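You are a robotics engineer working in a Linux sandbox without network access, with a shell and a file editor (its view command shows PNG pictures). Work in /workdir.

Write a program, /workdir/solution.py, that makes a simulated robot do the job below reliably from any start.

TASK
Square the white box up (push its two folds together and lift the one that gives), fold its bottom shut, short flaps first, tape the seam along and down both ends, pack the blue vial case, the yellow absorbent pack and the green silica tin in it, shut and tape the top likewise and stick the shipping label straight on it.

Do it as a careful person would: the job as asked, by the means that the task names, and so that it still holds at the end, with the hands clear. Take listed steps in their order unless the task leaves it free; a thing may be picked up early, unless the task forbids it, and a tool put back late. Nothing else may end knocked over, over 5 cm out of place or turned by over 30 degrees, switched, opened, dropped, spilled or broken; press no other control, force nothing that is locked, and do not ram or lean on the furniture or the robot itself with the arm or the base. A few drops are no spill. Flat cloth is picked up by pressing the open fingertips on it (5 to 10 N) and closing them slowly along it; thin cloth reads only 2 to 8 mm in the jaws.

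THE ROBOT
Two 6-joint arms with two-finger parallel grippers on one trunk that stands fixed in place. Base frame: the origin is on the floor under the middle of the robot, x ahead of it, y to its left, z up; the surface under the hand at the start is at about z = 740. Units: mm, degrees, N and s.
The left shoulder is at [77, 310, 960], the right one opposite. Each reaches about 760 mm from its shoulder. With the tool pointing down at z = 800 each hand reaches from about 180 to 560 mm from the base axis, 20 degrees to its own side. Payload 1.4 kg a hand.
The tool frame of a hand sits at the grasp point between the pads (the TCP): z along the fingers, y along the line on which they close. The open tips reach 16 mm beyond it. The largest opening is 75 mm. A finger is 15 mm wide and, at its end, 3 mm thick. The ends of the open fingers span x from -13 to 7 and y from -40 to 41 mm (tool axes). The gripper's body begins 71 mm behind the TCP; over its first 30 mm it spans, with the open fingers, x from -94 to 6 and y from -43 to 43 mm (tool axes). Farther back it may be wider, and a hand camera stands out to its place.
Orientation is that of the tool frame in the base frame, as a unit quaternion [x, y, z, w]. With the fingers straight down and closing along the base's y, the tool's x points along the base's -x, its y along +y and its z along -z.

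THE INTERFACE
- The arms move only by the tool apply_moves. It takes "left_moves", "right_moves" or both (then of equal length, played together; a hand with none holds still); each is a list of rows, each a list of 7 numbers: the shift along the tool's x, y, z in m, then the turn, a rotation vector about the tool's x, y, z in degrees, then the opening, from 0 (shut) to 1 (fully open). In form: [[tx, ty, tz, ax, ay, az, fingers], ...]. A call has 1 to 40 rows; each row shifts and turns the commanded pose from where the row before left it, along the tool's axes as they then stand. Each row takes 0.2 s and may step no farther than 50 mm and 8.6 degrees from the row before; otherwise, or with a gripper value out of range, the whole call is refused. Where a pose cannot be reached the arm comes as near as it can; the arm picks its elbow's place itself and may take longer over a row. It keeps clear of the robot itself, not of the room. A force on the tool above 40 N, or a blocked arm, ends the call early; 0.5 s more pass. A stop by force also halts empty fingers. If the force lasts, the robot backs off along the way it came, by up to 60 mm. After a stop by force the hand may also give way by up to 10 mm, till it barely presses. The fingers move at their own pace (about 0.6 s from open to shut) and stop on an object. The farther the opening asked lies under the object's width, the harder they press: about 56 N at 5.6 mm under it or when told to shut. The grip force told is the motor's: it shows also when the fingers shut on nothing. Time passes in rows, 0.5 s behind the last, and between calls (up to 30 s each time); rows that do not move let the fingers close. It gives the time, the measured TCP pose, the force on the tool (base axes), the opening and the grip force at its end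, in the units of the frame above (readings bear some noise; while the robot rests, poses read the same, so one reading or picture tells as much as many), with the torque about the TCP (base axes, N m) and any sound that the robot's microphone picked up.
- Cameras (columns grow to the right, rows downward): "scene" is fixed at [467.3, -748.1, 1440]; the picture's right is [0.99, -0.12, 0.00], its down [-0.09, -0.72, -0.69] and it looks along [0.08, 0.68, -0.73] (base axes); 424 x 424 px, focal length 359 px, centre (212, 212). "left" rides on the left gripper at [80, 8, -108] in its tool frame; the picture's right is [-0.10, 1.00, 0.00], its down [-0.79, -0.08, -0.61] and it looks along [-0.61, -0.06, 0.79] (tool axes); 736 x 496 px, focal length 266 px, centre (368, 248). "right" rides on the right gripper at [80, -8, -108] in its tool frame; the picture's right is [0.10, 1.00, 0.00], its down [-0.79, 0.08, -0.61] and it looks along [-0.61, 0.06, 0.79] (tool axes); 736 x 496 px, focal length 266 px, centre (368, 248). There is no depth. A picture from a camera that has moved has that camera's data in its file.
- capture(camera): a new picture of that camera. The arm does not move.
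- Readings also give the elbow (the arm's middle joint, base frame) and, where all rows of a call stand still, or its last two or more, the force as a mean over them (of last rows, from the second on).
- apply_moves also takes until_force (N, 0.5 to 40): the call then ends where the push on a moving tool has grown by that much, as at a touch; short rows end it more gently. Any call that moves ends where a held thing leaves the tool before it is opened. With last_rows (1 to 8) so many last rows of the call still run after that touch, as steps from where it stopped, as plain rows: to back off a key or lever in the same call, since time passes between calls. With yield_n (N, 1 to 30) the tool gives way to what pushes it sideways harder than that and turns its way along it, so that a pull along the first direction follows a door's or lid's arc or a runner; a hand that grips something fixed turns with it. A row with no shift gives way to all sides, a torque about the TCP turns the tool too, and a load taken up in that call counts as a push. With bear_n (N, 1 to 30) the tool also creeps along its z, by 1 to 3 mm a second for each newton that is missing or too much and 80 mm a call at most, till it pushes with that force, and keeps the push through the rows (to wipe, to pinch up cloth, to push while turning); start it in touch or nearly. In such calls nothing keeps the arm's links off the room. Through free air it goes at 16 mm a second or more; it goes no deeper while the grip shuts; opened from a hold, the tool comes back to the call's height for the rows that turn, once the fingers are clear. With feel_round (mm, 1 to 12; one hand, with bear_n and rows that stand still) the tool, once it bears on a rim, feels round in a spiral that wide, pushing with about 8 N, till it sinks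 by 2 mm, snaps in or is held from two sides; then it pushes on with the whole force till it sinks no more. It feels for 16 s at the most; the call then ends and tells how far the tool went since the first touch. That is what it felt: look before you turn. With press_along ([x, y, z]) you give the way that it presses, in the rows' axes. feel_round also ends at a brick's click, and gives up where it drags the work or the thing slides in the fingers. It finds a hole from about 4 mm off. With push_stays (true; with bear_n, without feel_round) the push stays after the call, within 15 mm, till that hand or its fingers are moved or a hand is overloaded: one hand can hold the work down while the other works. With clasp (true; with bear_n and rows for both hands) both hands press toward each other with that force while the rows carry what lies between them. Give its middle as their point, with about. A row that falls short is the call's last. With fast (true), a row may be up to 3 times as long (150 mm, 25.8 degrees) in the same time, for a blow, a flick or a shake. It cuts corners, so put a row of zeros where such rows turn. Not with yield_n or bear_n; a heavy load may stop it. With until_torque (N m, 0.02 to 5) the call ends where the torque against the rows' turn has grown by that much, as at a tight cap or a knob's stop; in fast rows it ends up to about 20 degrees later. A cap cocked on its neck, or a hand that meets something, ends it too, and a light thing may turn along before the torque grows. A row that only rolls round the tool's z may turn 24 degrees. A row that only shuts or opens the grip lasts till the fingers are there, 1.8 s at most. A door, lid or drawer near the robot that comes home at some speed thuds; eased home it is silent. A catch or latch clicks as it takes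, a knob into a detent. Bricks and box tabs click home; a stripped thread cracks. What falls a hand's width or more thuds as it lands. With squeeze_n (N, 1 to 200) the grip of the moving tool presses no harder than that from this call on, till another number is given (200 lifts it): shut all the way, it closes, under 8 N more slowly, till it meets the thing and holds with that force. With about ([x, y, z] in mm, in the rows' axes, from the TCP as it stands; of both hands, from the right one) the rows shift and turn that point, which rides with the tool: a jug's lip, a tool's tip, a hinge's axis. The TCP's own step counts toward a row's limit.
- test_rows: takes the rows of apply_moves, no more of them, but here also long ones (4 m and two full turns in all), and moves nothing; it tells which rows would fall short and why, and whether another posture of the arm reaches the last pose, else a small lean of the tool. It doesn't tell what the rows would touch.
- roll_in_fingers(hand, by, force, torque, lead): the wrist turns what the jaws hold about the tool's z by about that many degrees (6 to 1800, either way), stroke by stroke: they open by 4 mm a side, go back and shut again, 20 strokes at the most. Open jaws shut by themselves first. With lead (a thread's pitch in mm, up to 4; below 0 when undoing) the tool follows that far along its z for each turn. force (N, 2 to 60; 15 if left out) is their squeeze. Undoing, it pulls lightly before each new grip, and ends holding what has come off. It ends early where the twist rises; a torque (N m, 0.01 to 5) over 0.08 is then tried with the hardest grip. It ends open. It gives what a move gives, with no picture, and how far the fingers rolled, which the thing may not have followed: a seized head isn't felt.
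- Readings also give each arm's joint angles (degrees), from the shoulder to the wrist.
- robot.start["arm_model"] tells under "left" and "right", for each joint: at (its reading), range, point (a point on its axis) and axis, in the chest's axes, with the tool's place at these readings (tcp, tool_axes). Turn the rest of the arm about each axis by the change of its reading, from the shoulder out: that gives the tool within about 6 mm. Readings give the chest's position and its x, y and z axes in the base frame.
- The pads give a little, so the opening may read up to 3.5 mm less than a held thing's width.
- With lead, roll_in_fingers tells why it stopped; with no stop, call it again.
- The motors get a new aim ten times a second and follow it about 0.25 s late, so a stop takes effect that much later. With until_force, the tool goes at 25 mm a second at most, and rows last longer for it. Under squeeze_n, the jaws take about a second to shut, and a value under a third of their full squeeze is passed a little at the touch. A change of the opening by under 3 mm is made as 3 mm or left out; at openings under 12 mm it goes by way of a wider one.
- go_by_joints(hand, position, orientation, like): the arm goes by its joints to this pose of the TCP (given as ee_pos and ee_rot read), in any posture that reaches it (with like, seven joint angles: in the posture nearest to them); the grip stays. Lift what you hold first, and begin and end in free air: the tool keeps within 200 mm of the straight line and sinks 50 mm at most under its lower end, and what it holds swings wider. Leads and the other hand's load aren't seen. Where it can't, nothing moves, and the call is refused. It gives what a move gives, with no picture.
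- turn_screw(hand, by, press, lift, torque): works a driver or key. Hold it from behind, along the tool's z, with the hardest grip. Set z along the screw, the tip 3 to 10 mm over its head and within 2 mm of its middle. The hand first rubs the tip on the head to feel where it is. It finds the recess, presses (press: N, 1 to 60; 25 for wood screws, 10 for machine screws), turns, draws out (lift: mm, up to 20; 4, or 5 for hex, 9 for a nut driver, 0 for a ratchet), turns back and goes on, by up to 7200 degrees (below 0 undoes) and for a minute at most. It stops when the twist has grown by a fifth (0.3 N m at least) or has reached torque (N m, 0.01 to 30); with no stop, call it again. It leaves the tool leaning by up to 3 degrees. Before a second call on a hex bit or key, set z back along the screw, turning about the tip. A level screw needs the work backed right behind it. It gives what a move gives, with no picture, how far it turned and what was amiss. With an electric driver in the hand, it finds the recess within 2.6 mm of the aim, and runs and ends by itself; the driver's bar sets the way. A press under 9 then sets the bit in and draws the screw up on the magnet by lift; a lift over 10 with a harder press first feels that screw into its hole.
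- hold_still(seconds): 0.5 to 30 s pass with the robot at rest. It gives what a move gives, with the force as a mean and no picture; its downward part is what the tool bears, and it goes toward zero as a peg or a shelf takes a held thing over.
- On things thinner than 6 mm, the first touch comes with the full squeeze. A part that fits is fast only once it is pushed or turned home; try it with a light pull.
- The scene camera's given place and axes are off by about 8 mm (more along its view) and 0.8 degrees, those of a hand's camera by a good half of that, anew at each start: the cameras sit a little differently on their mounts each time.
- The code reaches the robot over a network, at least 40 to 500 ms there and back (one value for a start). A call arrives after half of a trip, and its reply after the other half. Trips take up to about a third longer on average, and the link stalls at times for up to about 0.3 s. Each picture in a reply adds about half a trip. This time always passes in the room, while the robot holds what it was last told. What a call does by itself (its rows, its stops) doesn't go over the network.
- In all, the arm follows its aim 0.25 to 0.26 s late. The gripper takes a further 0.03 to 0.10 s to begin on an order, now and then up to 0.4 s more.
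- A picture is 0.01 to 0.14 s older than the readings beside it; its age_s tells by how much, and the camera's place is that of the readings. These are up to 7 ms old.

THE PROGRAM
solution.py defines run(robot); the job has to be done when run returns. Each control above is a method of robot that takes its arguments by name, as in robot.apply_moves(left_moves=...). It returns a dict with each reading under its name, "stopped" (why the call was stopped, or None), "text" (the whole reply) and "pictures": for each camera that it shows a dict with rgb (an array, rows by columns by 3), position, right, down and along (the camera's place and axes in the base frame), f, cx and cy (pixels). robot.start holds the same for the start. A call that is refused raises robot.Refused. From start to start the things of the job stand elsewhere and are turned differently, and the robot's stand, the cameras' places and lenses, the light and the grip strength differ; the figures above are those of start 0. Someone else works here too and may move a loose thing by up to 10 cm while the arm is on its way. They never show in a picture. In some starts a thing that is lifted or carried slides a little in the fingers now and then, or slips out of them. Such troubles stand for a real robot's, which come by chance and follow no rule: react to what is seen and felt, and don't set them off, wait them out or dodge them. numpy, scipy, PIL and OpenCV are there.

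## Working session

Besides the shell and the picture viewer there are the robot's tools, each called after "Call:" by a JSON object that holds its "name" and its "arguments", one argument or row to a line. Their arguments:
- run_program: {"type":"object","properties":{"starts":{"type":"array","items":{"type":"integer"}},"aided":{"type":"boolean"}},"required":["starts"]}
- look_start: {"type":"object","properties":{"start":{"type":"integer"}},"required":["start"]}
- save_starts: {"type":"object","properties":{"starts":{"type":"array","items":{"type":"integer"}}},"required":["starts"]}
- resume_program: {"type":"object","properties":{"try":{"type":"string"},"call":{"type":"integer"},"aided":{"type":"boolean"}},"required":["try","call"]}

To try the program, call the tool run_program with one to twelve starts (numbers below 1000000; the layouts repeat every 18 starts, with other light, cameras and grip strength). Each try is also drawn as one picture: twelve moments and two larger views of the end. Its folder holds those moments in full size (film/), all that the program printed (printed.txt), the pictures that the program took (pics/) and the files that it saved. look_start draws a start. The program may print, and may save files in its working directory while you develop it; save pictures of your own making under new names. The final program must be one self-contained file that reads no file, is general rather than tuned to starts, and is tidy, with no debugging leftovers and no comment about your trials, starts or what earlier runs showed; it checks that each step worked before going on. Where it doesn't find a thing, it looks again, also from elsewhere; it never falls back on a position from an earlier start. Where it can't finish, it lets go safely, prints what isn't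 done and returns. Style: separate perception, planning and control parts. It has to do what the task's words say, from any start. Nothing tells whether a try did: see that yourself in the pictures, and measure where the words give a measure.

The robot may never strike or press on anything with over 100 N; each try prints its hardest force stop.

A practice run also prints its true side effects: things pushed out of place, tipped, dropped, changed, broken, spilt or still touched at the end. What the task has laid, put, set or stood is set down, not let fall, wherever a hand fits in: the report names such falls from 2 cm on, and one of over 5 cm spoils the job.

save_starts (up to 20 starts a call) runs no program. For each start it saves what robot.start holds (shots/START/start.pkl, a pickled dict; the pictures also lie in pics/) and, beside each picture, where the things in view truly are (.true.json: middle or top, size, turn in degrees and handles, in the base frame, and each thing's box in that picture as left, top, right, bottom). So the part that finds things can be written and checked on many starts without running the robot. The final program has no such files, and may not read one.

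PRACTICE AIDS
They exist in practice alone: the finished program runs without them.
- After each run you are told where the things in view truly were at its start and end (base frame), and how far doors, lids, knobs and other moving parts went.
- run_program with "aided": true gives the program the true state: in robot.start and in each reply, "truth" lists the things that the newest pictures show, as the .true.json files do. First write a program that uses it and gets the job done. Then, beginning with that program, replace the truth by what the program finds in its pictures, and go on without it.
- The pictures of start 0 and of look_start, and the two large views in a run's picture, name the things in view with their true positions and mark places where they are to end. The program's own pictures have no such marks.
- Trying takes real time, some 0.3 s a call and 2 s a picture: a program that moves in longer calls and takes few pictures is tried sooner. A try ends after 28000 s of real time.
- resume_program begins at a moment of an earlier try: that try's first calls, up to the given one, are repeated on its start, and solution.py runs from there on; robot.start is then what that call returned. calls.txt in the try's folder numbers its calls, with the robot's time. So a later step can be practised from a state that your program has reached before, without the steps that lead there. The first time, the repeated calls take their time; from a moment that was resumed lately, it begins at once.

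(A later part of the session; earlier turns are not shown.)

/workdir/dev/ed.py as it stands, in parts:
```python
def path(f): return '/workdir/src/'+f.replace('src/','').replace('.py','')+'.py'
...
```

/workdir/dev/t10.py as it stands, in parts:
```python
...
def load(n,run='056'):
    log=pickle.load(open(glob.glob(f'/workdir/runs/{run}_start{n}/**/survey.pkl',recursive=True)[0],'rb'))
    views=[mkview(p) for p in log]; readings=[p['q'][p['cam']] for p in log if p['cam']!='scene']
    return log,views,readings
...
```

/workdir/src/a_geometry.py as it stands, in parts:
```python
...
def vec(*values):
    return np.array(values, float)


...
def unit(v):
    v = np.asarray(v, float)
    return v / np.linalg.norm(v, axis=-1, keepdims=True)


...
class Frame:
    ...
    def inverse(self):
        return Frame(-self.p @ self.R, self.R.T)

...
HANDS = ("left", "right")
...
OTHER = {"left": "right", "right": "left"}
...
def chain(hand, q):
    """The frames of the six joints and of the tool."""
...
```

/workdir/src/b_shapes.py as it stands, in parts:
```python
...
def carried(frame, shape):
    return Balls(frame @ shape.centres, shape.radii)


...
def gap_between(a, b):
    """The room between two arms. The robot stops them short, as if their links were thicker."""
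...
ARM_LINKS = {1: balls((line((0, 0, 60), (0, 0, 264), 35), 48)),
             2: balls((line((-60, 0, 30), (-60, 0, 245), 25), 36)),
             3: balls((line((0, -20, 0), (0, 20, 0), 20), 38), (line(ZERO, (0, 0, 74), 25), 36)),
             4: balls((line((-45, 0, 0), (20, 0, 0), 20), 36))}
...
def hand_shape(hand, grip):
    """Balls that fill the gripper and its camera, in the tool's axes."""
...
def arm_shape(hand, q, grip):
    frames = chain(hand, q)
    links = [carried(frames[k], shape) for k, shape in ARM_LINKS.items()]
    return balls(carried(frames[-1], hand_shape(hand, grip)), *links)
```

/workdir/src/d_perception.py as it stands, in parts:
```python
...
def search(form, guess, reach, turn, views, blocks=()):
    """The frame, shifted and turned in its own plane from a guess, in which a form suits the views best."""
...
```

```bash
cd /workdir && cat src/f_control.py src/g_job.py
```

```text
# ======================================================================================
# Control
# ======================================================================================

# What a hand carries: the thing as it lay, the tool's frame in that of the thing, and its weight.
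Load = namedtuple("Load", "thing grasp weight")


class Arms:
    """Moves both arms by true poses of their tools, allowing for their soft, offset joints."""

    def __init__(self, robot):
        self.robot, self.reply = robot, robot.start
        self.offsets = {hand: np.zeros(6) for hand in HANDS}
        self.load = dict.fromkeys(HANDS)
        self.aim = {hand: Aim(self.tool(hand), 1.0) for hand in HANDS}
        self.told = {hand: tool_at(hand, self.readings(hand)) for hand in HANDS}

    # --- readings ---

    def readings(self, hand):
        j, side = self.reply[hand + "_joint angles"], -SIDE[hand]
        return vec(side * j[0], j[1], j[3], j[4], side * (j[5] - 90), side * j[6])

    def joints(self, hand):
        return self.readings(hand) + self.offsets[hand]

    def tool(self, hand):
        return tool_at(hand, self.joints(hand))

    def width(self, hand):
        return self.reply[hand + "_grip_width"]

    def pushing(self, hand, at=FINGERTIP):
        """The force that the hand exerts, judged by how far its joints give."""
        give = np.radians(joints_at(hand, self.told[hand]) - self.readings(hand))
        trust = 1 / vec(1.2, 1.2, 1.2, 0.1, 0.1, 0.08)
        levers = jacobian(hand, self.joints(hand), self.tool(hand) @ at).T
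        return np.linalg.lstsq(levers * trust[:, None], JOINT_STIFFNESS * give * trust, rcond=None)[0]

    def shape(self, hand, q=None, grip=None):
        q = self.joints(hand) if q is None else q
        shape = arm_shape(hand, q, self.width(hand) / FULL_OPENING if grip is None else grip)
        if self.load[hand]:
            thing, grasp, _ = self.load[hand]
            shape = balls(shape, carried(tool_at(hand, q) @ grasp.inverse, bulk(thing.form)))
        return shape

    def recalibrate(self, offsets):
        self.offsets = offsets
        for hand in HANDS:
            q = joints_at(hand, self.told[hand]) + offsets[hand]
            self.aim[hand] = Aim(tool_at(hand, q), self.aim[hand].grip)

    def anchor(self, hand):
        """Makes the robot's own idea of the commanded pose the same as the one kept here."""
        told = self.told[hand]
        self._call(self.robot.go_by_joints, hand=hand, position=told.p.tolist(),
                   orientation=Rotation.from_matrix(told.R).as_quat().tolist(),
                   like=list(self.reply[hand + "_joint angles"]))

    def relax(self, *hands):
        """Makes the hands aim for where they are."""
        for hand in hands:
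            self.aim[hand] = Aim(self.tool(hand), self.aim[hand].grip)
            self.told[hand] = tool_at(hand, self.readings(hand))
            with suppress(Trouble):
                self.anchor(hand)

    # --- moves ---

    def move(self, step=30.0, turn=6.0, squeeze=None, touch=None, **ways):
        """Leads each named hand straight through its aims, in step with the other one.

        With touch, the move ends at a push of that many newtons; the result tells whether it did.
        """
        ways = {hand: [as_aim(aim) for aim in (way if isinstance(way, list) else [way])]
                for hand, way in ways.items()}
        tracks = {hand: [self.aim[hand]] for hand in ways}
        for k in range(max(map(len, ways.values()))):
            legs = {hand: (tracks[hand][-1], way[min(k, len(way) - 1)]) for hand, way in ways.items()}
            count = max(rows_needed(a, b, step, turn) for a, b in legs.values())
            for hand, (a, b) in legs.items():
                tracks[hand] += [between(a, b, (i + 1) / count) for i in range(count)]
        options = {"squeeze_n": squeeze, "until_force": touch}
        stopped = self._play({hand: track[1:] for hand, track in tracks.items()},
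                             {name: value for name, value in options.items() if value})
        if stopped and not touch:
            raise Trouble("a move was stopped: " + stopped)
        return bool(stopped)

    def follow(self, poses, step=6.0, turn=3.0, **how):
        """Goes through the poses of a script."""
        ways = {hand: [self.aim[hand]] for hand in HANDS if any(hand in pose.aims for pose in poses)}
        for pose, (hand, way) in product(poses, ways.items()):
            way.append(pose.aims.get(hand, way[-1]))
        return self.move(step, turn, **how, **{hand: way[1:] for hand, way in ways.items()})

    def grip(self, squeeze=200, **grips):
        self.move(squeeze=squeeze, **{hand: [self.aim[hand]._replace(grip=grip)] * 2
                                      for hand, grip in grips.items()})

    def withdraw(self, hand):
        """Lets go of whatever is in the fingers, and draws the hand back as far as its joints allow."""
        self.grip(**{hand: min(self.width(hand) + 14, FULL_OPENING) / FULL_OPENING})
        tool = self.aim[hand].tool
        for away in (tool.backed(80), tool.backed(40).raised(40), tool.raised(50), tool.backed(30)):
            if joint_margin(joints_at(hand, away)) > 3:
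                self.move(8, **{hand: away})
                return

    def travel(self, blocks, **goals):
        """Takes each named hand to its aim through free air."""
        goals = {hand: as_aim(goal) for hand, goal in goals.items()}
        goals = {hand: between(self.aim[hand], goal, 1.0) for hand, goal in goals.items()}
        routes = self._routes(blocks, goals)
        for stage in [routes] if self._fit_together(routes, goals) else [[r] for r in routes]:
            count = max(len(way) for _, way in stage)
            self.move(step=45, turn=7.5, **{
                hand: [Aim(tool_at(hand, way[min(k, len(way) - 1)]), goals[hand].grip)
                       for k in range(count)] for hand, way in stage})

    def _routes(self, blocks, goals):
        """The ways of the hands, in an order in which they can be gone one after the other."""
        failure = None
        for order in (list(goals), list(goals)[::-1])[:len(goals)]:
            at, routes = {hand: joints_at(hand, self.aim[hand].tool) for hand in HANDS}, []
            try:
                for hand in order:
                    goal, other = joints_at(hand, goals[hand].tool), OTHER[hand]
                    if joint_margin(goal) < 0:
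                        raise Trouble(f"the {hand} hand cannot reach its goal")
                    grip = goals[hand].grip
                    route = Route(hand, lambda q: self.shape(hand, q, grip), blocks,
                                  self.shape(other, at[other]), at[hand], goal)
                    if route.ends[1][1] < -3:
                        raise Trouble(f"the {hand} hand has no room at its goal")
                    way = route.find()
                    routes.append((hand, np.vstack([joint_line(a, b, 6) for a, b in zip(way, way[1:])])))
                    at[hand] = goal
                return routes
            except Trouble as trouble:
                failure = trouble
        raise failure

    def _fit_together(self, routes, goals):
        if len(routes) < 2:
            return True
        apart = [gap_between(*(self.shape(hand, way[min(k, len(way) - 1)], goals[hand].grip)
                               for hand, way in routes))
                 for k in range(max(len(way) for _, way in routes))]
        return min(apart) >= min(2 * TRAVEL_GAP, apart[0], apart[-1])

    def _command(self, hand, aim):
        """The pose to tell the robot so that the tool is at its aim and pushes as it should."""
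        q = joints_at(hand, aim.tool)
        torque = jacobian(hand, q, aim.tool @ aim.at).T @ aim.push
        if self.load[hand]:
            _, grasp, weight = self.load[hand]
            torque += jacobian(hand, q, (aim.tool @ grasp.inverse).p)[2] * weight
        q = q - self.offsets[hand] + np.degrees(torque / JOINT_STIFFNESS)
        if joint_margin(q) < 0:
            raise Trouble(f"the {hand} hand cannot reach {aim.tool.p.round()}")
        return tool_at(hand, q)

    def _play(self, tracks, options):
        commands = {hand: [self.told[hand]] + [self._command(hand, aim) for aim in track]
                    for hand, track in tracks.items()}
        count = len(next(iter(tracks.values())))
        for first in range(0, count, 40):
            part = range(first, min(first + 40, count))
            rows = {hand + "_moves": [row(*commands[hand][k:k + 2], tracks[hand][k].grip) for k in part]
                    for hand in tracks}
            self._call(self.robot.apply_moves, **rows, **options)
            for hand in tracks:
                self.aim[hand], self.told[hand] = tracks[hand][part[-1]], commands[hand][part[-1] + 1]
            stopped, fell_short = self.reply["stopped"], "out of reach" in self.reply["text"]
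            if stopped or fell_short:
                self.relax(*tracks)
                if fell_short:
                    raise Trouble("an arm fell short of its aim")
                return stopped
        return None

    def _call(self, control, **arguments):
        try:
            self.reply = control(**arguments)
        except self.robot.Refused as refusal:
            raise Trouble(f"the robot refused a move: {refusal}") from refusal


def as_aim(goal):
    return goal if isinstance(goal, Aim) else Aim(goal)


def rows_needed(a, b, step, turn):
    distance, angle = a.tool.apart(b.tool)
    return int(max(1, np.ceil(max(distance / step, angle / turn, np.linalg.norm(b.push - a.push) / 3))))


def between(a, b, share):
    return Aim(a.tool.toward(b.tool, share), a.grip if b.grip is None else b.grip,
               a.push + (b.push - a.push) * share, a.at + (b.at - a.at) * share)


def row(before, after, grip):
    change = before.inverse @ after
    return [*(change.p / 1000).tolist(), *turn_of(change.R).tolist(), float(grip)]


# ======================================================================================
# The job
# ======================================================================================

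# Postures of the left arm from which its camera sees the table; the right arm mirrors them.
SURVEY = ((-29, -42, 145, 18, 24, -59), (-53, -42, 149, 23, -53, 20), (-25, 15, 95, 50, 0, -25),
          (14, 10, 95, 58, 0, 0), (16, 10, 104, 29, 63, 99), (-55, -15, 111, 70, -19, 95),
          (30, 30, 103, 62, 60, -81), (-10, -25, 125, 45, 10, 0))
LOOKOUTS = (SURVEY[7], SURVEY[0], SURVEY[1], SURVEY[3])
UNKNOWN_TABLE = [block((900, 0, 790), (1280, 2000, 100)), block((900, 0, 900), (520, 2000, 400))]


class Worker:
    """Looks, makes room, and picks things up and puts them down."""

    def __init__(self, robot):
        self.arms = Arms(robot)
        self.eyes = Eyes(robot, self.arms)
        self.bench = Bench()
        self.things = self.bench.things
        self.homes = {}

    @property
    def free_hands(self):
        return [hand for hand in HANDS if not self.arms.load[hand]]

    def travel(self, **goals):
        self.arms.travel([*self.bench.blocks(), self.bench.table], **goals)

    def survey(self):
        for hand in HANDS:
            self.arms.anchor(hand)
        views, readings = [], []
        for posture in SURVEY:
            self.arms.travel(TRUNK + UNKNOWN_TABLE, **postured(posture, HANDS))
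            views += self.eyes.look(*(CAMERAS if posture in LOOKOUTS[::2] else HANDS))
            readings += [self.arms.readings(hand) for hand in HANDS]
        self.eyes.calibrate(views, readings, self.bench)
        for name in (FLAT, *LOOSE):
            if name not in self.things:
                self.see(name)

    def lookouts(self):
        """Gives the views from where the hands are, and then those from one place after another."""
        yield self.eyes.look()
        for posture in LOOKOUTS:
            self.travel(**postured(posture, self.free_hands))
            yield self.eyes.look()

    def glance(self, name, views, *states):
        """Looks for a thing in some views, and tells whether it was found."""
        self.bench.review(views, name)
        return self.bench.find(name, views, states)

    def seek(self, name, *states):
        return any(self.glance(name, views, *states) for views in accumulate(self.lookouts()))

    def see(self, name, *states):
        if not self.seek(name, *states):
            raise Trouble(f"the {name} is not to be seen")
        return self.things[name]

    def shown_as(self, colour, points):
        """The share of some points that are seen to have a colour."""
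        for views in self.lookouts():
            share = share_coloured(points, colour, views, self.bench.blocks())
            if share is not None:
                return share
        raise Trouble("the work is not to be seen")

    def make_room(self, recipe, name, *also):
        """Moves what has to be moved for a recipe, and gives it with all its values settled."""
        for _ in range(7):
            plan = Planner(self.bench, *(self.things[one] for one in (name, *also))).plan(recipe)
            if plan.in_the_way:
                self.set_aside(plan.in_the_way[0], plan.script.sweep)
            elif plan.place:
                self.shift(name, plan.place)
            else:
                return recipe.given(**plan.values)
            recipe = recipe.like(plan.values)
        raise Trouble(f"no room can be made to work on the {name}")

    def prepare(self, recipe, *names):
        """Takes the hands to the first pose of a recipe, and gives it settled for the things as seen from there."""
        for _ in range(4):
            settled = self.make_room(recipe, *names)
            before = [self.things[name] for name in names]
            self.travel(**settled(*before)["ready"][0].aims)
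            if not has_moved(before[-1], self.see(names[-1])):
                self.travel(**settled(*(self.things[name] for name in names))["ready"][0].aims)
                return settled
        raise Trouble(f"the {names[-1]} does not stay where it is")

    def script(self, recipe, *names):
        return self.prepare(recipe, *names)(*(self.things[name] for name in names))

    def shift(self, name, goal):
        script = self.script((dragging if name == FLAT else shifting).given(goal=goal), name)
        self.arms.follow(script["take"], 5)
        self.arms.follow(script["shift"], 7, 2)
        self.bench.put(self.things[name].at(goal))
        self.arms.follow(script["leave"])
        self.see(name)

    def pick_up(self, name, hand, script):
        self.arms.follow(script["take"], 10)
        self.arms.grip(HOLDING[name].squeeze, **{hand: 0.0})
        if abs(self.arms.width(hand) - HOLDING[name].width) > 7:
            raise Trouble(f"the {name} is not in the fingers")
        self.homes.setdefault(name, self.things[name].place)
        self.arms.load[hand] = Load(self.things.pop(name), script.grasp, HOLDING[name].weight)
        self.arms.follow(script["lift"], 10)
        self.check_hold(hand)

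    def holds(self, hand):
        return abs(self.arms.width(hand) - HOLDING[self.arms.load[hand].thing.name].width) < 7

    def check_hold(self, hand):
        if not self.holds(hand):
            raise Trouble(f"the {self.arms.load[hand].thing.name} has slipped from the fingers")

    def put_down(self, hand, place):
        """Sets what a hand carries down from just above a place, and lets go of it."""
        thing, grasp, _ = self.arms.load[hand]
        self.arms.move(5, **{hand: place @ grasp})
        self.arms.load[hand] = None
        self.bench.put(thing.at(place))
        self.arms.grip(**{hand: HOLDING[thing.name].opening})
        self.arms.move(12, **{hand: (place @ grasp).backed(75)})

    def move_thing(self, name, hand, recipe, *beside):
        script = self.script(recipe, *beside, name)
        self.pick_up(name, hand, script)
        self.arms.follow(script["carry"], 20, 5)
        self.put_down(hand, script.result.place)
        self.see(name)

    def set_aside(self, name, sweep):
        item = self.things[name]
        hand = nearer_hand(item)
        spot = Planner(self.bench, item).free_spot(hand, sweep)
        self.move_thing(name, hand, setting_aside.given(hand=hand, spot=spot))

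    def put_back(self, hand):
        """Sets what a hand carries down where it was taken from."""
        thing, grasp, _ = self.arms.load[hand]
        self.travel(**{**REST, hand: (thing.place @ grasp).raised(60)})
        self.check_hold(hand)
        self.put_down(hand, thing.place)

    def let_go(self):
        """Frees both hands after a mishap and takes them to rest."""
        self.arms.relax(*HANDS)
        for hand in HANDS:
            if self.arms.load[hand] and not self.holds(hand):
                self.arms.load[hand] = None
        for hand in self.free_hands:
            with suppress(Trouble):
                self.arms.withdraw(hand)
        for hand in HANDS:
            if self.arms.load[hand] and self.arms.load[hand].thing.name != LABEL:
                self.put_back(hand)
        self.travel(**REST)


def postured(posture, hands):
    return {hand: Aim(tool_at(hand, mirrored(hand, posture)), 1.0) for hand in hands}


def has_moved(before, after, by=16, turned_by=8):
    distance, angle = before.place.apart(after.place)
    return distance > by or angle > turned_by


def nearer_hand(thing):
    return "left" if thing.place.p[1] > 0 else "right"


ATTEMPTS = 5


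class Job(Worker):
    """The steps of the task. Each can be taken up again from the state in which a mishap has left it."""

    def __init__(self, robot):
        super().__init__(robot)
        self.packed = set()

    def steps(self):
        return [("find the things", self.survey),
                ("square the box up", self.square_up),
                ("stand the box on end", self.stand_up),
                ("fold the bottom's short flaps in", self.fold_short),
                ("shut and tape the bottom", self.shut_and_tape),
                ("turn the box over", self.turn_over),
                *((f"pack the {name}", partial(self.pack, name)) for name in STOWAGE),
                ("fold the top's short flaps in", self.fold_short),
                ("shut and tape the top", self.shut_and_tape),
                ("put the tape gun back", self.return_gun),
                ("stick the label on", self.stick_label)]

    def persist(self, step):
        for attempt in range(ATTEMPTS):
            try:
                if attempt and self.things:
                    self.recover()
                return step()
            except Trouble as trouble:
                print(f"A try failed, as {trouble}.")
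        raise Trouble(f"{ATTEMPTS} tries in a row failed")

    def recover(self):
        """Frees the hands and finds out how the box stands and where things that were lost now are."""
        self.let_go()
        if FLAT in self.things and not self.seek(FLAT):
            self.bench.put(Carton(BOX, self.things.pop(FLAT).place @ lying(30), tip=90.0, lean=60.0))
        if BOX in self.things:
            self.see(BOX, *self.box.upsets)
        if GUN not in self.things:
            self.see(GUN)
        for name in set(ITEM_SIZE) - set(self.things) - self.packed:
            if self.seek(name) and BOX in self.things and self.box.surrounds(self.things[name]):
                del self.things[name]

    @property
    def box(self):
        return self.things[BOX]

    def change_box(self, **changes):
        self.bench.put(replace(self.box, **changes))

    def tip_of(self, hand):
        return self.arms.tool(hand) @ self.arms.aim[hand].at

    def lift_fold(self):
        """Brings the fold of the flat box half way up, and gives the script by which that goes on."""
        recipe = self.prepare(opening.given(height=UPPER_LAYER), FLAT)
        flat, height, wanted = self.things[FLAT], UPPER_LAYER + 2, UPPER_LAYER
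        self.arms.follow(recipe(flat)["sound"], 4)
        table = self.tip_of("right")[2]
        for _ in range(9):
            script = recipe(flat, height=height)
            self.arms.follow(script["take"], 4)
            reached, span = self.tip_of("right")[2] - table, self.tip_of("left") - self.tip_of("right")
            if self.arms.pushing("right") @ unit(span) < 5:
                self.arms.move(8, left=script["take"][0].aims["left"], right=script["ready"][0].aims["right"])
                height, wanted = height - 3, wanted - 0.7
                continue
            if abs(reached - wanted) < 0.8:
                self.arms.follow(script["lift"], 5)
                if np.linalg.norm(self.tip_of("left") - self.tip_of("right")) < np.linalg.norm(span) - 9:
                    self.things.pop(FLAT)
                    return script
                self.arms.follow(script["lift"][-2:2:-1] + script["take"][-1:], 5)
                wanted += 1.0
            self.arms.follow(script["take"][-2::-1], 5)
            height += wanted - reached
        raise Trouble("the fold does not give")

    def square_up(self):
        if FLAT in self.things:
            script = self.lift_fold()
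        elif self.box.lean > 30:
            script = self.script(opening.given(height=-6).here(), BOX)
            self.arms.follow(script["sound"][:1] + script["take"] + script.get("lift", []), 4)
        else:
            return
        self.bench.put(script.result)
        self.arms.follow(script["raise"] + script["clear"], 5)
        self.travel(left=REST["left"])
        self.arms.follow(script["over"], 6)
        if self.see(BOX, *self.box.upsets[2:]).lean > 30:
            raise Trouble("the box has sprung back too far")

    def stand_up(self):
        self.square_up()
        if self.box.tip == 0:
            return
        script = self.script(standing_up, BOX)
        self.arms.follow(script["take"], 8)
        self.arms.grip(25, left=0.0, right=0.0)
        self.arms.follow(script["turn"], 8, 2.5)
        self.arms.follow(script["rest"], 3)
        self.arms.grip(3, left=0.0, right=0.0)
        self.arms.follow(script["swing"], 3)
        before = self.box
        self.bench.put(script.result)
        self.arms.grip(left=0.5, right=0.5)
        self.arms.follow(script["leave"], 10)
        if self.see(BOX, before).tip != 0:
            raise Trouble("the box has not stood up")

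    def lay_down(self):
        script, before = self.script(laying_down, BOX), self.box
        self.arms.follow(script["take"], 4)
        self.arms.follow(script["turn"], 6)
        self.bench.put(script.result)
        self.arms.follow(script["leave"], 4)
        if self.see(BOX, before).tip != 90:
            raise Trouble("the box has not lain down")

    def turn_over(self):
        if not self.box.bottom_shut:
            self.change_box(tip=180.0, lean=0.0, flaps=UPRIGHT, bottom_shut=True)
        if self.box.tip == 180:
            self.lay_down()
        self.stand_up()

    def bend(self, recipe, hand, flap):
        script = self.script(recipe.given(hand=hand, flap=flap), BOX)
        self.bench.put(script.result)
        self.arms.follow(script["take"], 10)
        self.arms.follow(script["bend"], 6, 4, squeeze=25)
        self.arms.follow(script["leave"], 12)

    def push_flaps(self, recipe):
        script = self.script(recipe, BOX)
        self.bench.put(script.result)
        self.arms.follow(script["fold"], 6, 4)
        self.arms.follow(script["leave"], 10, 4)
        return self.see(BOX).flaps

    def fold_short(self):
        self.make_room(folding_short, BOX)
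        for hand, flap in zip(HANDS, SHORT_FLAPS):
            if self.box.flaps[flap] < 10:
                self.bend(bending_short, hand, flap)
        if min(self.push_flaps(folding_short)[:2]) < 70:
            raise Trouble("a short flap has sprung back too far")
        self.bench.put(self.box.folded(90, *SHORT_FLAPS))

    def fold_long(self):
        for flap in LONG_FLAPS:
            if self.box.flaps[flap] < 20:
                self.bend(bending_long, "left", flap)
        if min(self.push_flaps(folding_long)[2:]) < 36:
            raise Trouble("a long flap has sprung back too far")

    def shut_and_tape(self):
        if GUN not in self.homes:
            self.move_thing(GUN, "right", parking_gun)
        self.make_room(taping.given(grasp=WORKING_GRASP), BOX, GUN)
        if min(self.box.flaps[2:]) < 36:
            self.fold_long()
            self.make_room(taping.given(grasp=WORKING_GRASP), BOX, GUN)
        self.take_gun()
        self.tape()
        self.put_back("right")
        self.see(GUN)
        if self.shown_as("orange", self.see(BOX).frame @ SEAM) < 0.85:
            self.bench.put(self.box.folded(65, *LONG_FLAPS))
            raise Trouble("the tape does not cover the seam")

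    def take_gun(self):
        try:
            script = self.script(taking_gun, GUN)
        except NoRoom:
            self.move_thing(GUN, "right", parking_gun)
            script = self.script(taking_gun, GUN)
        self.pick_up(GUN, "right", script)

    def check_box(self, views):
        before = self.box
        if not self.bench.find(BOX, views) or has_moved(before, self.box):
            raise Trouble("the box has been moved")

    def tape(self):
        gun, grasp, _ = self.arms.load["right"]
        recipe = taping.given(**Planner(self.bench, self.box, gun).plan(taping.given(grasp=grasp).here()).values)
        self.travel(**recipe(self.box, gun, grasp=grasp)["ready"][0].aims)
        self.check_hold("right")
        view = self.eyes.look("left", hiding=["left"])
        self.check_box(view + self.eyes.look("scene"))
        held = self.arms.aim["right"].tool @ grasp.inverse
        off = fit_across(LOOSE_TAPE.at(held), held.R[:, 2], view, self.box.model.blocks)
        if off is None:
            raise Trouble("the tape gun is not where it should be in the fingers")
        for name, poses in recipe(self.box, gun, grasp=grasp.shifted(-off * UP)).items():
            self.arms.follow(poses, 8 if name in ("ready", "brace", "leave") else 4)
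        self.change_box(flaps=SHUT)

    def return_gun(self):
        home = self.things[GUN].at(self.homes[GUN])
        if has_moved(home, self.things[GUN]):
            self.move_thing(GUN, "right", returning_gun.given(home=home.place), BOX)
        if has_moved(home, self.things[GUN], 30, 15):
            raise Trouble("the tape gun is not back in its place")

    def carry_in(self, name):
        try:
            recipe = self.prepare(packing.given(hand=nearer_hand(self.things[name])), BOX, name)
        except NoRoom:
            self.set_aside(name, bulk(self.box.model))
            recipe = self.prepare(packing.given(hand=nearer_hand(self.things[name])), BOX, name)
        item, hand = self.things[name], recipe.values["hand"]
        script = recipe(self.box, item)
        self.pick_up(name, hand, script)
        self.travel(**{hand: script["above"][0].aims[hand]._replace(grip=0.0)})
        self.check_hold(hand)
        self.check_box(self.eyes.look())
        script = recipe(self.box, item)
        way_in = [pose.aims[hand]._replace(grip=0.0) for pose in script["above"] + script["lower"]]
        self.arms.move(10, **{hand: way_in[:-1]})
        self.arms.move(5, **{hand: way_in[-1]})
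        self.arms.load[hand] = None
        self.arms.grip(**{hand: script["leave"][0].aims[hand].grip})
        self.arms.follow(script["leave"], 12)

    def pack(self, name):
        if name in self.things:
            self.carry_in(name)
        view = self.eyes.look(self.prepare(peering, BOX).values["hand"])
        if (share_coloured(self.box.frame @ INSIDE, MODELS[name].colours[0], view, ()) or 0) < 0.02:
            raise Trouble(f"the {name} is not to be seen in the box")
        self.packed.add(name)

    def peel_label(self):
        recipe = self.make_room(peeling, FEEDER)
        self.make_room(labelling.given(grasp=recipe(self.things[FEEDER]).grasp), BOX)
        script = self.script(peeling.like(recipe.values).given(flipped=recipe.values["flipped"]), FEEDER)
        feeder = self.things[FEEDER].place
        self.arms.follow(script["take"], 5)
        self.arms.grip(left=0.0)
        if self.arms.width("left") > 1.5:
            raise Trouble("the fingers have caught the feeder's edge")
        self.arms.follow(script["peel"], 5)
        if (share_coloured(feeder @ LABEL_BED, "pale", self.eyes.look("left"), ()) or 0) > 0.35:
            raise Trouble("the label has not come off the feeder")
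        self.bench.put(Thing(BARE_FEEDER, self.things.pop(FEEDER).place))
        self.arms.load["left"] = Load(Thing(LABEL, feeder), script.grasp, 0)

    def lay_label(self):
        script = self.script(labelling.given(grasp=self.arms.load["left"].grasp).here(), BOX)
        self.arms.load["left"] = None
        self.arms.follow(script["lay"], 4)
        self.arms.follow(script["press"], 6)
        self.arms.follow(script["let go"], 4)
        self.travel(**script["away"][0].aims)
        self.arms.follow(script["dab"], 14)
        self.travel(**REST)

    def stick_label(self):
        if FEEDER in self.things:
            self.peel_label()
        if self.arms.load["left"]:
            self.lay_label()
        box = self.see(BOX).frame
        if all(self.shown_as("orange", box @ (UNDER_LABEL * vec(1, half, 1))) > 0.15 for half in (-1, 1)):
            raise Trouble("the label is not where it should be on the box")


def run(robot):
    job = Job(robot)
    steps = job.steps()
    try:
        while steps:
            job.persist(steps[0][1])
            steps.pop(0)
    except Exception as failure:
        print(f"Giving up, as {failure}. Not done: " + "; ".join(what for what, _ in steps) + ".")
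        for tidy in (job.let_go, job.return_gun) if job.homes.get(GUN) else (job.let_go,):
            with suppress(Exception):
                tidy()
    else:
        print("The box is packed, taped and labelled.")
```

```bash
cd /workdir && ls dev; python - <<'E'
import pickle,re
D=pickle.load(open('runs/093_start8/rows.pkl','rb'))
print(len(D))
import collections
c=collections.Counter()
for Q,h,g,t in D[:900]:
    c[re.sub(r'-?\d+\.?\d*','N',t)[:260]]+=1
for k,v in c.most_common(12): print(v,k)
print(D[0][1:], {k:len(v) for k,v in D[0][0].items()})
E
cat dev/x1.py | head -70
```

```text
bench1.pkl
bench13.pkl
bench14.pkl
bench4.pkl
bench8.pkl
boxlib.py
cal_test.py
calba.py
calba2.py
calba3.py
calfit.py
calfree.pkl
calmatch.pkl
calposes.pkl
cam.py
camerr.py
collect.py
crop.py
dry.py
drystubs.py
dryx.py
e1.py
e10.py
e11.py
e2.py
e3.py
e4.py
e5.py
e6.py
e7.py
e8.py
e9.py
ed.py
ends.py
fake.py
fitkin.py
geo.py
gunlib.py
gunortho.py
harness.py
kin.py
last
layouts.pkl
layouts.py
lib.py
lib0.py
m.py
mem.py
memlog.sh
mk
mk.py
ortho.py
pick_poses.py
rel.py
search1.py
search2.py
search3.py
stiff.py
t.py
t1.py
t10.py
t11.py
t12.py
t13.py
t14.py
t15.py
t16.py
t2.py
t3.py
t4.py
t5.py
t6.py
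t7.py
t8.py
t9.py
tapes.py
top.py
tp.py
truecams.pkl
two.py
view.py
vl.py
x0.py
x1.py
x2.py
900
562 every row is in reach
40 left hand would fall short: row N, N (row N: the arm would meet the other arm; short by N mm and N degrees; no clear posture reaches the last pose from here; it does with the tool turned by [N, N, N] degrees about the base axes)
right hand would fall short: ro
16 right hand would fall short: row N, N, N, N, N, N, N, N, N, N (row N: the arm would meet the other arm; short by N mm and N degrees; another posture of the arm reaches the last pose)
13 left hand would fall short: row N, N, N (row N: the arm would meet the other arm; short by N mm and N degrees; no clear posture reaches the last pose from here; it does with the tool turned by [N, N, N] degrees about the base axes)
right hand would fall short:
10 left hand would fall short: row N, N (row N: the arm would meet the other arm; short by N mm and N degrees; no clear posture reaches the last pose from here; it does with the tool turned by [N, N, N] degrees about the base axes)
9 left hand would fall short: row N, N, N, N, N, N, N (row N: the arm would meet the other arm; short by N mm and N degrees; another posture of the arm reaches the last pose)
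9 left hand would fall short: row N, N, N (row N: the arm would meet the other arm; short by N mm and N degrees; another posture of the arm reaches the last pose)
8 right hand would fall short: row N, N, N, N, N, N, N, N, N (row N: the arm would meet the other arm; short by N mm and N degrees; another posture of the arm reaches the last pose)
8 right hand would fall short: row N, N, N, N, N, N, N, N, N, N, N (row N: the arm would meet the other arm; short by N mm and N degrees; another posture of the arm reaches the last pose)
8 right hand would fall short: row N, N, N, N, N, N, N (row N: the arm would meet the other arm; short by N mm and N degrees; another posture of the arm reaches the last pose)
7 right hand would fall short: row N, N, N, N, N, N (row N: the arm would meet the other arm; short by N mm and N degrees; another posture of the arm reaches the last pose)
7 left hand would fall short: row N, N (row N: the arm would meet the other arm; short by N mm and N degrees; another posture of the arm reaches the last pose)
('right', {'left': 1.0, 'right': 1.0}, 'right hand would fall short: row 18, 19, 20, 21, 22, 23, 24, 25, 26, 27, 28, 29, 30, 31, 32, 33, 34, 35, 36, 37, 38, 39, 40 (row 18: the arm would meet the other arm; short by 5.0 mm and 0.0 degrees; another posture of the arm reaches the last pose)') {'left': 40, 'right': 40}
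import re
A=JOB.arms; rng=np.random.default_rng(2); out=[]
gun=Thing(GUN,level(500,-400,60))
def sample():
    u=rng.random()
    if u<0.55:
        box=Carton(BOX,level(rng.uniform(470,530),rng.uniform(-190,-90),rng.uniform(120,140)),bottom_shut=bool(rng.integers(2)))
        s=taping(box,gun,grasp=WORKING_GRASP,brace_along=rng.uniform(-30,62),brace_toward=rng.uniform(100,150),brace_tilt=rng.uniform(40,76),flip=rng.choice([0,0,180])); P=s.poses; p=P[rng.integers(18,len(P))] if u<0.45 else P[rng.integers(3,18)]
    else:
        box=Carton(BOX,level(rng.uniform(390,480),rng.uniform(-120,120),rng.uniform(70,125)),bottom_shut=bool(rng.integers(2)))
        s=[folding_short(box),folding_short(box),folding_long(box),labelling(replace(box,flaps=SHUT,bottom_shut=True),grasp=peeling(Thing(FEEDER,level(600,280,0))).grasp)][rng.integers(4)]; P=s.poses[:16]; p=P[rng.integers(len(P))]
    return {h:Frame(a.tool.p+rng.normal(0,18,3),a.tool.R@rot(rng.normal(0,9,3))) for h,a in p.aims.items()}
tries=0
while len(out)<900:
    T=sample(); q={h:joints_at(h,T[h]) for h in HANDS}
    if min(map(joint_margin,q.values()))<3: continue
    mv=HANDS[rng.integers(2)]; st=OTHER[mv]; S={h:arm_shape(h,q[h],0.5) for h in HANDS}
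    d=cdist(S[mv].centres,S[st].centres)-S[mv].radii[:,None]-S[st].radii; i,j=np.unravel_index(d.argmin(),d.shape)
    if d.min()>130: continue
    dirn=unit(unit(S[st].centres[j]-S[mv].centres[i])+rng.normal(0,.2,3))
    way=[joints_at(mv,T[mv].shifted(dirn*t)) for t in np.linspace(d.min()-100,d.min()+25,32)]
    if min(map(joint_margin,way))<2: continue
    q0={h:joints_at(h,A.told[h]) for h in HANDS}
    Q={st:[q0[st]+(q[st]-q0[st])*t for t in (.25,.5,.75,1)]+[q[st]]*36, mv:[q0[mv]]*4+[q0[mv]+(way[0]-q0[mv])*t for t in (.25,.5,.75,1)]+way}
    F={h:[A.told[h]]+[tool_at(h,x) for x in Q[h]] for h in HANDS}; g={h:float(rng.integers(2)) for h in HANDS}
    try: o=R_.robot.test_rows(**{h+'_moves':[row(a,b,g[h]) for a,b in zip(F[h],F[h][1:])] for h in HANDS})
    except Exception as e: continue
    out.append((Q,mv,g,o['text']))
pickle.dump(out,open('rows.pkl','wb')); print(len(out))
```

```bash
cd /workdir && export OMP_NUM_THREADS=1 && cat > dev/t.py <<'E'
import pickle,re,sys,glob
sys.path.insert(0,'dev')
from lib import *
D=pickle.load(open('runs/093_start8/rows.pkl','rb'))
B=[];OK=[]
for Q,h,g,t in D:
    m=re.search(h+r' hand would fall short: row (\d+)[^(]*\(row (\d+): ([^;]*);',t)
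    o=re.search(OTHER[h]+r' hand would fall short: row (\d+)[^(]*\(row (\d+): ([^;]*);',t)
    if not m and not o:
        OK.append(({k:Q[k][-1] for k in Q},h,g)); continue
    ns=[(int(x.group(1)),x.group(3)) for x in (m,o) if x]
    n,why_=min(ns)
    if 'other arm' in why_ and n>=11:
        B.append(({k:Q[k][n-2] for k in Q},{k:Q[k][n-1] for k in Q},h,g,[x and int(x.group(1)) for x in (m,o)]))
print(len(B),len(OK))
pickle.dump((B,OK),open('/tmp/selfc.pkl','wb'))
S=pickle.load(open(sorted(glob.glob('shots/*/start.pkl'))[0],'rb'))
import pprint
pprint.pprint(S['arm_model'],width=200)
print(S['left_joint angles'],S['right_joint angles'])
print([b[4] for b in B[:40]])
E
python dev/t.py
```

```text
231 562
{'left': {'at': [-30.13, 5.17, 0.0, 99.63, 74.94, 90.55, -29.79],
          'axis': [[0.0, 0.0, -1.0], [-0.502, 0.8649, 0.0], [0.0, 0.0, 0.0], [-0.502, 0.8649, 0.0], [-0.502, 0.8649, 0.0], [0.8649, 0.502, 0.0046], [0.0008, -0.0106, 0.9999]],
          'point': [[60.0, 300.0, -40.9], [77.3, 310.0, 0.0], [77.3, 310.0, 0.0], [97.9, 322.0, 262.9], [316.0, 448.6, 258.4], [350.5, 468.6, 184.5], [316.3, 449.1, 149.1]],
          'range': [[-148.0, 173.0], [-88.0, 118.0], [0.0, 0.0], [2.0, 175.0], [-88.0, 88.0], [2.0, 178.0], [-118.0, 118.0]],
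          'slides': [False, False, False, False, False, False, False],
          'tcp': [272.2, 450.3, 18.1],
          'tool_axes': [[-1.0, -0.0059, 0.0008], [-0.0059, 0.9999, 0.0106], [-0.0008, 0.0106, -0.9999]]},
 'right': {'at': [19.67, 18.54, 0.0, 88.41, 72.69, 89.75, 19.41],
           'axis': [[0.0, 0.0, 1.0], [-0.3366, 0.9416, 0.0], [0.0, 0.0, 0.0], [-0.3366, 0.9416, 0.0], [-0.3366, 0.9416, 0.0], [-0.9416, -0.3366, -0.0063], [0.0044, 0.0063, -1.0]],
           'point': [[60.0, -300.0, -40.9], [78.8, -293.2, 0.0], [78.8, -293.2, 0.0], [157.9, -265.0, 250.3], [395.0, -180.2, 236.3], [432.7, -166.8, 162.5], [395.6, -179.9, 127.0]],
           'range': [[-148.0, 173.0], [-88.0, 118.0], [0.0, 0.0], [2.0, 175.0], [-88.0, 88.0], [2.0, 178.0], [-118.0, 118.0]],
           'slides': [False, False, False, False, False, False, False],
           'tcp': [352.2, -179.2, -4.2],
           'tool_axes': [[-1.0, -0.0045, -0.0045], [-0.0046, 1.0, 0.0063], [0.0044, 0.0063, -1.0]]}}
[-30.1, 5.2, 0.0, 99.6, 74.9, 90.5, -29.8] [19.7, 18.5, 0.0, 88.4, 72.7, 89.7, 19.4]
[[18, None], [31, None], [34, None], [39, None], [37, None], [31, None], [30, None], [35, None], [36, None], [31, None], [32, None], [39, None], [27, None], [34, None], [39, None], [30, None], [35, None], [34, None], [31, None], [13, None], [31, None], [30, None], [34, None], [33, None], [37, None], [32, None], [40, None], [28, None], [25, None], [35, None], [31, None], [25, None], [37, None], [33, None], [36, None], [31, None], [25, None], [36, None], [33, None], [30, None]]
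```

```bash
cd /workdir && export OMP_NUM_THREADS=1 && cat > dev/t.py <<'E'
import pickle,re,sys,glob
sys.path.insert(0,'dev')
from lib import *
B,OK=pickle.load(open('/tmp/selfc.pkl','rb'))
def pts(h,q):
    F=chain(h,q)
    return [F[1].p,F[2].p,F[3].p,F[4].p,F[5]@vec(44,0,35),F[6].p]
def segs(h,q):
    P=pts(h,q); return [np.linspace(a,b,25) for a,b in zip(P,P[1:])]
rows=[]
for a,b,h,g,_ in B:
    q={k:(a[k]+b[k])/2 for k in a}
    L,Rr=segs('left',q['left']),segs('right',q['right'])
    M=np.array([[cdist(x,y).min() for y in Rr] for x in L])
    S={k:arm_shape(k,q[k],g[k]) for k in q}
    d=cdist(S['left'].centres,S['right'].centres)-S['left'].radii[:,None]-S['right'].radii
    i,j=np.unravel_index(d.argmin(),d.shape)
    rows.append((M.min(),np.unravel_index(M.argmin(),M.shape),d.min(),gap_between(S['left'],S['right']),h))
import collections
G=collections.defaultdict(list)
for r in rows: G[(r[4],)+tuple(map(int,r[1]))].append((r[0],r[2],r[3]))
for k,v in sorted(G.items()):
    v=np.array(v); print(k,len(v),'axis',np.percentile(v[:,0],[0,25,50,75,100]).round(),'real',np.percentile(v[:,1],[0,25,50,75,100]).round(),'model',np.percentile(v[:,2],[0,50,100]).round())
rows=[]
for q,h,g in OK:
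    L,Rr=segs('left',q['left']),segs('right',q['right'])
    M=np.array([[cdist(x,y).min() for y in Rr] for x in L])
    rows.append((M.min(),np.unravel_index(M.argmin(),M.shape),h))
G=collections.defaultdict(list)
for r in rows: G[(r[2],)+tuple(map(int,r[1]))].append(r[0])
for k,v in sorted(G.items()): print('ok',k,len(v),np.percentile(v,[0,5,25,50]).round())
E
python dev/t.py
```

```text
('left', 0, 2) 3 axis [ 99. 115. 132. 136. 140.] real [-3.  1.  6. 12. 18.] model [-53. -49. -41.]
('left', 1, 4) 49 axis [ 52.  77.  88. 115. 136.] real [-11.   2.  20.  28.  69.] model [-39. -16.  38.]
('left', 2, 2) 7 axis [125. 132. 138. 142. 153.] real [-9. -3.  3.  9.  9.] model [-37. -29. -18.]
('left', 2, 4) 12 axis [ 42.  75.  95. 129. 154.] real [-7. -2.  4.  9. 24.] model [-33. -24.  16.]
('left', 3, 4) 3 axis [ 62.  65.  69.  96. 123.] real [-8.  2. 12. 17. 21.] model [-33. -10.  -5.]
('left', 4, 2) 2 axis [156. 161. 167. 172. 177.] real [ 9. 14. 20. 26. 31.] model [-21.  -9.   3.]
('left', 4, 3) 2 axis [126. 129. 132. 135. 138.] real [-6. -6. -6. -6. -6.] model [-32. -32. -32.]
('left', 4, 4) 43 axis [ 83. 100. 123. 140. 182.] real [-11.  -5.  -1.   8.  23.] model [-37. -25.  11.]
('right', 0, 2) 3 axis [133. 140. 147. 147. 147.] real [-1.  1.  3.  8. 14.] model [-45. -35. -34.]
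('right', 1, 4) 74 axis [ 50.  73.  90. 106. 147.] real [-12.   8.  20.  32.  61.] model [-49. -10.  31.]
('right', 2, 2) 5 axis [126. 128. 130. 139. 164.] real [-10.  -7.  -0.   9.  17.] model [-37. -31. -14.]
('right', 2, 4) 11 axis [ 57.  72.  90. 104. 134.] real [-8. -6.  0.  5. 39.] model [-35. -26.  19.]
('right', 4, 3) 1 axis [101. 101. 101. 101. 101.] real [3. 3. 3. 3. 3.] model [-21. -21. -21.]
('right', 4, 4) 16 axis [ 52. 105. 115. 140. 158.] real [-9. -3.  3. 13. 42.] model [-40. -25.  14.]
ok ('left', 1, 3) 1 [174. 174. 174. 174.]
ok ('left', 1, 4) 10 [55. 57. 61. 72.]
ok ('left', 2, 2) 2 [128. 130. 134. 141.]
ok ('left', 2, 4) 7 [70. 71. 73. 81.]
ok ('left', 4, 3) 1 [120. 120. 120. 120.]
ok ('left', 4, 4) 278 [13. 31. 47. 77.]
ok ('right', 1, 4) 5 [46. 48. 60. 90.]
ok ('right', 2, 2) 1 [137. 137. 137. 137.]
ok ('right', 2, 4) 3 [ 85.  88.  98. 111.]
ok ('right', 3, 4) 1 [108. 108. 108. 108.]
ok ('right', 4, 3) 1 [105. 105. 105. 105.]
ok ('right', 4, 4) 252 [14. 29. 50. 79.]
```

```bash
cd /workdir && export OMP_NUM_THREADS=1 && cat > dev/t.py <<'E'
import pickle,re,sys,glob
sys.path.insert(0,'dev')
from lib import *
B,OK=pickle.load(open('/tmp/selfc.pkl','rb'))
import collections
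rows=[]
for a,b,h,g,_ in B:
    q={k:(a[k]+b[k])/2 for k in a}
    F={k:chain(k,q[k]) for k in q}
    P={k:{**{l:carried(F[k][l],s) for l,s in ARM_LINKS.items()},6:carried(F[k][6],hand_shape(k,g[k]))} for k in q}
    best=min(((cdist(x.centres,y.centres)-x.radii[:,None]-y.radii).min(),i,j) for i,x in P['left'].items() for j,y in P['right'].items())
    d,i,j=best
    x,y=P['left'][i],P['right'][j]
    M=cdist(x.centres,y.centres)-x.radii[:,None]-y.radii
    u,v=np.unravel_index(M.argmin(),M.shape)
    n=unit(y.centres[v]-x.centres[u])
    pl=x.centres[u]+n*x.radii[u]; pr=y.centres[v]-n*y.radii[v]
    rows.append((i,j,d,F['left'][i].inverse@pr,F['right'][j].inverse@pr,h,g['right']))
G=collections.defaultdict(list)
for r in rows: G[r[:2]].append(r)
for k,v in sorted(G.items()):
    print(k,len(v),np.percentile([r[2] for r in v],[0,25,50,75,100]).round())
for r in sorted(G[(2,6)],key=lambda r:r[2])[::2]: print(round(r[2]),r[3].round(),r[4].round(),r[5],r[6])
E
python dev/t.py
```

```text
(1, 4) 7 [ 6. 12. 18. 23. 29.]
(1, 6) 43 [-5. 10. 18. 28. 43.]
(2, 6) 61 [-5.  9. 22. 38. 69.]
(3, 6) 30 [-12.  -5.  -2.   3.  29.]
(4, 6) 26 [-8. -0.  4. 16. 23.]
(6, 3) 2 [-6. -6. -6. -6. -6.]
(6, 4) 19 [-10.  -5.   2.  12.  42.]
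(6, 6) 43 [-11.  -5.  -1.   9.  39.]
-5 [-51. -29. 155.] [-12. -40.  16.] left 1.0
-3 [-68. -32. 170.] [-12.   3.  16.] right 0.0
-1 [-46. -31. 186.] [-12. -40.  16.] right 1.0
0 [-53. -35. 191.] [-12. -40.  16.] right 1.0
2 [-43. -33. 123.] [-94.  27. -68.] left 0.0
3 [-69. -38. 143.] [-3.  3. 16.] right 0.0
6 [-55. -41. 141.] [-94.  64. -68.] left 1.0
7 [-42. -39. 104.] [-94. -64. -68.] right 1.0
10 [-56. -45. 117.] [-12. -38.  16.] right 1.0
15 [-84. -45. 194.] [ 6.  3. 16.] right 0.0
15 [-88. -42. 165.] [-12.   3.  16.] right 0.0
18 [-45. -52. 156.] [-12.  40.  16.] right 1.0
20 [-47. -55. 144.] [-12.   3.  16.] right 0.0
21 [-56. -57. 156.] [-12.   3.  16.] right 0.0
22 [-96. -45. 142.] [-12.  41.  16.] right 1.0
22 [ -8. -25. 194.] [-12.  -3.  16.] left 0.0
23 [-24. -47. 125.] [-91. -42. -72.] left 0.0
26 [-18. -46.  73.] [-92. -44. -74.] right 0.0
28 [-45. -62.  71.] [-91. -43. -72.] right 0.0
31 [-30. -59. 160.] [-12.   3.  16.] right 0.0
32 [-36. -63. 114.] [-94. -64. -68.] right 1.0
35 [ -5. -45. 118.] [-12. -40.  16.] right 1.0
37 [-49. -72. 146.] [-12.  38.  16.] right 1.0
41 [  7. -38. 173.] [ 6. -3. 16.] left 0.0
41 [-42. -75. 129.] [-12.  -3.  16.] right 0.0
44 [-122.  -50.   97.] [-12.   3.  16.] right 0.0
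46 [-71. -81. 145.] [-12.   3.  16.] right 0.0
47 [-21. -73.  85.] [-26.  45.  -7.] right 1.0
50 [-33. -81.  72.] [-12.   3.  16.] right 0.0
57 [-78. -91. 153.] [-12.   3.  16.] left 0.0
69 [-92. -94.  -2.] [-88.  44. -72.] left 0.0
```

```bash
cd /workdir && export OMP_NUM_THREADS=1 && cat > dev/t.py <<'E'
import pickle,re,sys,glob
sys.path.insert(0,'dev')
from lib import *
from scipy.optimize import least_squares
B,OK=pickle.load(open('/tmp/selfc.pkl','rb'))
def fr(q):
    return {k:[(f.p,f.R) for f in chain(k,q[k])] for k in q}
def stack(Qs):
    F=[fr(q) for q in Qs]
    return {k:[(np.array([f[k][l][0] for f in F]),np.array([f[k][l][1] for f in F])) for l in range(7)] for k in HANDS}
QB=[{k:(a[k]+b[k])/2 for k in a} for a,b,h,g,_ in B]
real=[]
for q,(a,b,h,g,_) in zip(QB,B):
    S={k:arm_shape(k,q[k],g[k]) for k in q}
    real.append((cdist(S['left'].centres,S['right'].centres)-S['left'].radii[:,None]-S['right'].radii).min())
real=np.array(real)
FB=stack(QB); FO=stack([q for q,h,g in OK]+[a for a,b,h,g,_ in B])
def dist(F,i,j,x):
    pl,Rl=F['left'][i]; pr,Rr=F['right'][j]
    return np.linalg.norm(pl+Rl@x[:3]-pr-Rr@x[3:6],axis=1)-x[6]
rng=np.random.default_rng(0)
todo=real>8
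print(todo.sum())
for rnd in range(6):
    res=[]
    for i,j in [(1,6),(2,6),(2,4),(2,3),(3,6),(4,6),(6,6),(6,4),(6,2),(2,2),(1,4),(1,2),(3,4),(4,4)]:
        for t in range(14):
            c={1:lambda:vec(0,0,rng.uniform(0,264)),2:lambda:vec(-50,0,rng.uniform(0,245)),3:lambda:vec(0,0,rng.uniform(0,74)),4:lambda:vec(0,0,0),6:lambda:vec(-20,0,rng.uniform(-150,0))}
            x=np.r_[c[i]()+rng.normal(0,15,3),c[j]()+rng.normal(0,15,3),0]
            x[6]=np.percentile(dist(FO,i,j,x),1)
            for s in (25,10,4):
                def f(x):
                    d=dist(FB,i,j,x)[todo]
                    return np.r_[d/np.sqrt(d*d+s*s),0.25*np.minimum(dist(FO,i,j,x)+2,0)]
                x=least_squares(f,x,max_nfev=25).x
            res.append(((np.abs(dist(FB,i,j,x))[todo]<3.5).sum()-(dist(FO,i,j,x)<-4).sum(),i,j,x))
    res.sort(key=lambda r:-r[0])
    for r in res[:3]: print(rnd,r[0],r[1],r[2],r[3].round())
    _,i,j,x=res[0]; todo&=~(np.abs(dist(FB,i,j,x))<3.5)
    print('left',todo.sum(),np.sort(real[todo]).round()[-12:])
E
timeout 550 python dev/t.py
```

```text
122
0 22 2 6 [ -32.  -62.   29.   -2.   -8. -111.  124.]
0 22 2 6 [ -32.  -62.   29.   -2.   -8. -111.  124.]
0 22 2 6 [ -32.  -62.   29.   -2.   -8. -111.  124.]
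left 98 [42. 42. 44. 44. 46. 46. 47. 48. 52. 57. 61. 69.]
1 11 1 4 [ 193. -128.  243.  222. -187.  -14.  202.]
1 11 1 4 [ 193. -128.  243.  222. -187.  -14.  202.]
1 10 2 6 [-82. 103.   6. -84.   1. -32. 178.]
left 87 [42. 42. 44. 44. 46. 46. 47. 48. 52. 57. 61. 69.]
2 20 2 6 [-56. -38.  26. -83.  47. -60.  63.]
2 20 2 6 [-56. -38.  26. -83.  47. -60.  63.]
2 20 2 6 [-56. -38.  26. -83.  47. -60.  63.]
left 67 [32. 34. 34. 35. 38. 39. 41. 42. 42. 44. 46. 48.]
3 9 1 6 [  5. -72. 324. -83. -68. -65.  35.]
3 9 1 6 [  5. -72. 324. -83. -68. -65.  35.]
3 9 3 6 [-57.   7.  67. -28.   0. -62. 117.]
left 58 [29. 29. 31. 32. 34. 34. 35. 39. 41. 42. 46. 48.]
4 9 3 6 [-57.   7.  67. -28.   0. -62. 117.]
4 9 3 6 [-57.   7.  67. -28.   0. -62. 117.]
4 9 3 6 [-57.   7.  67. -28.   0. -62. 117.]
left 49 [29. 29. 31. 32. 34. 34. 35. 39. 41. 42. 46. 48.]
5 7 3 6 [  5.  -4.  -1.  -2. -37.  21.  44.]
5 6 1 6 [  55.  -29.  175. -140.    4.  -53.   41.]
5 6 2 4 [-68.  -5. 182. -12. -53. 153.  62.]
left 42 [27. 29. 31. 32. 34. 34. 35. 39. 41. 42. 46. 48.]
```

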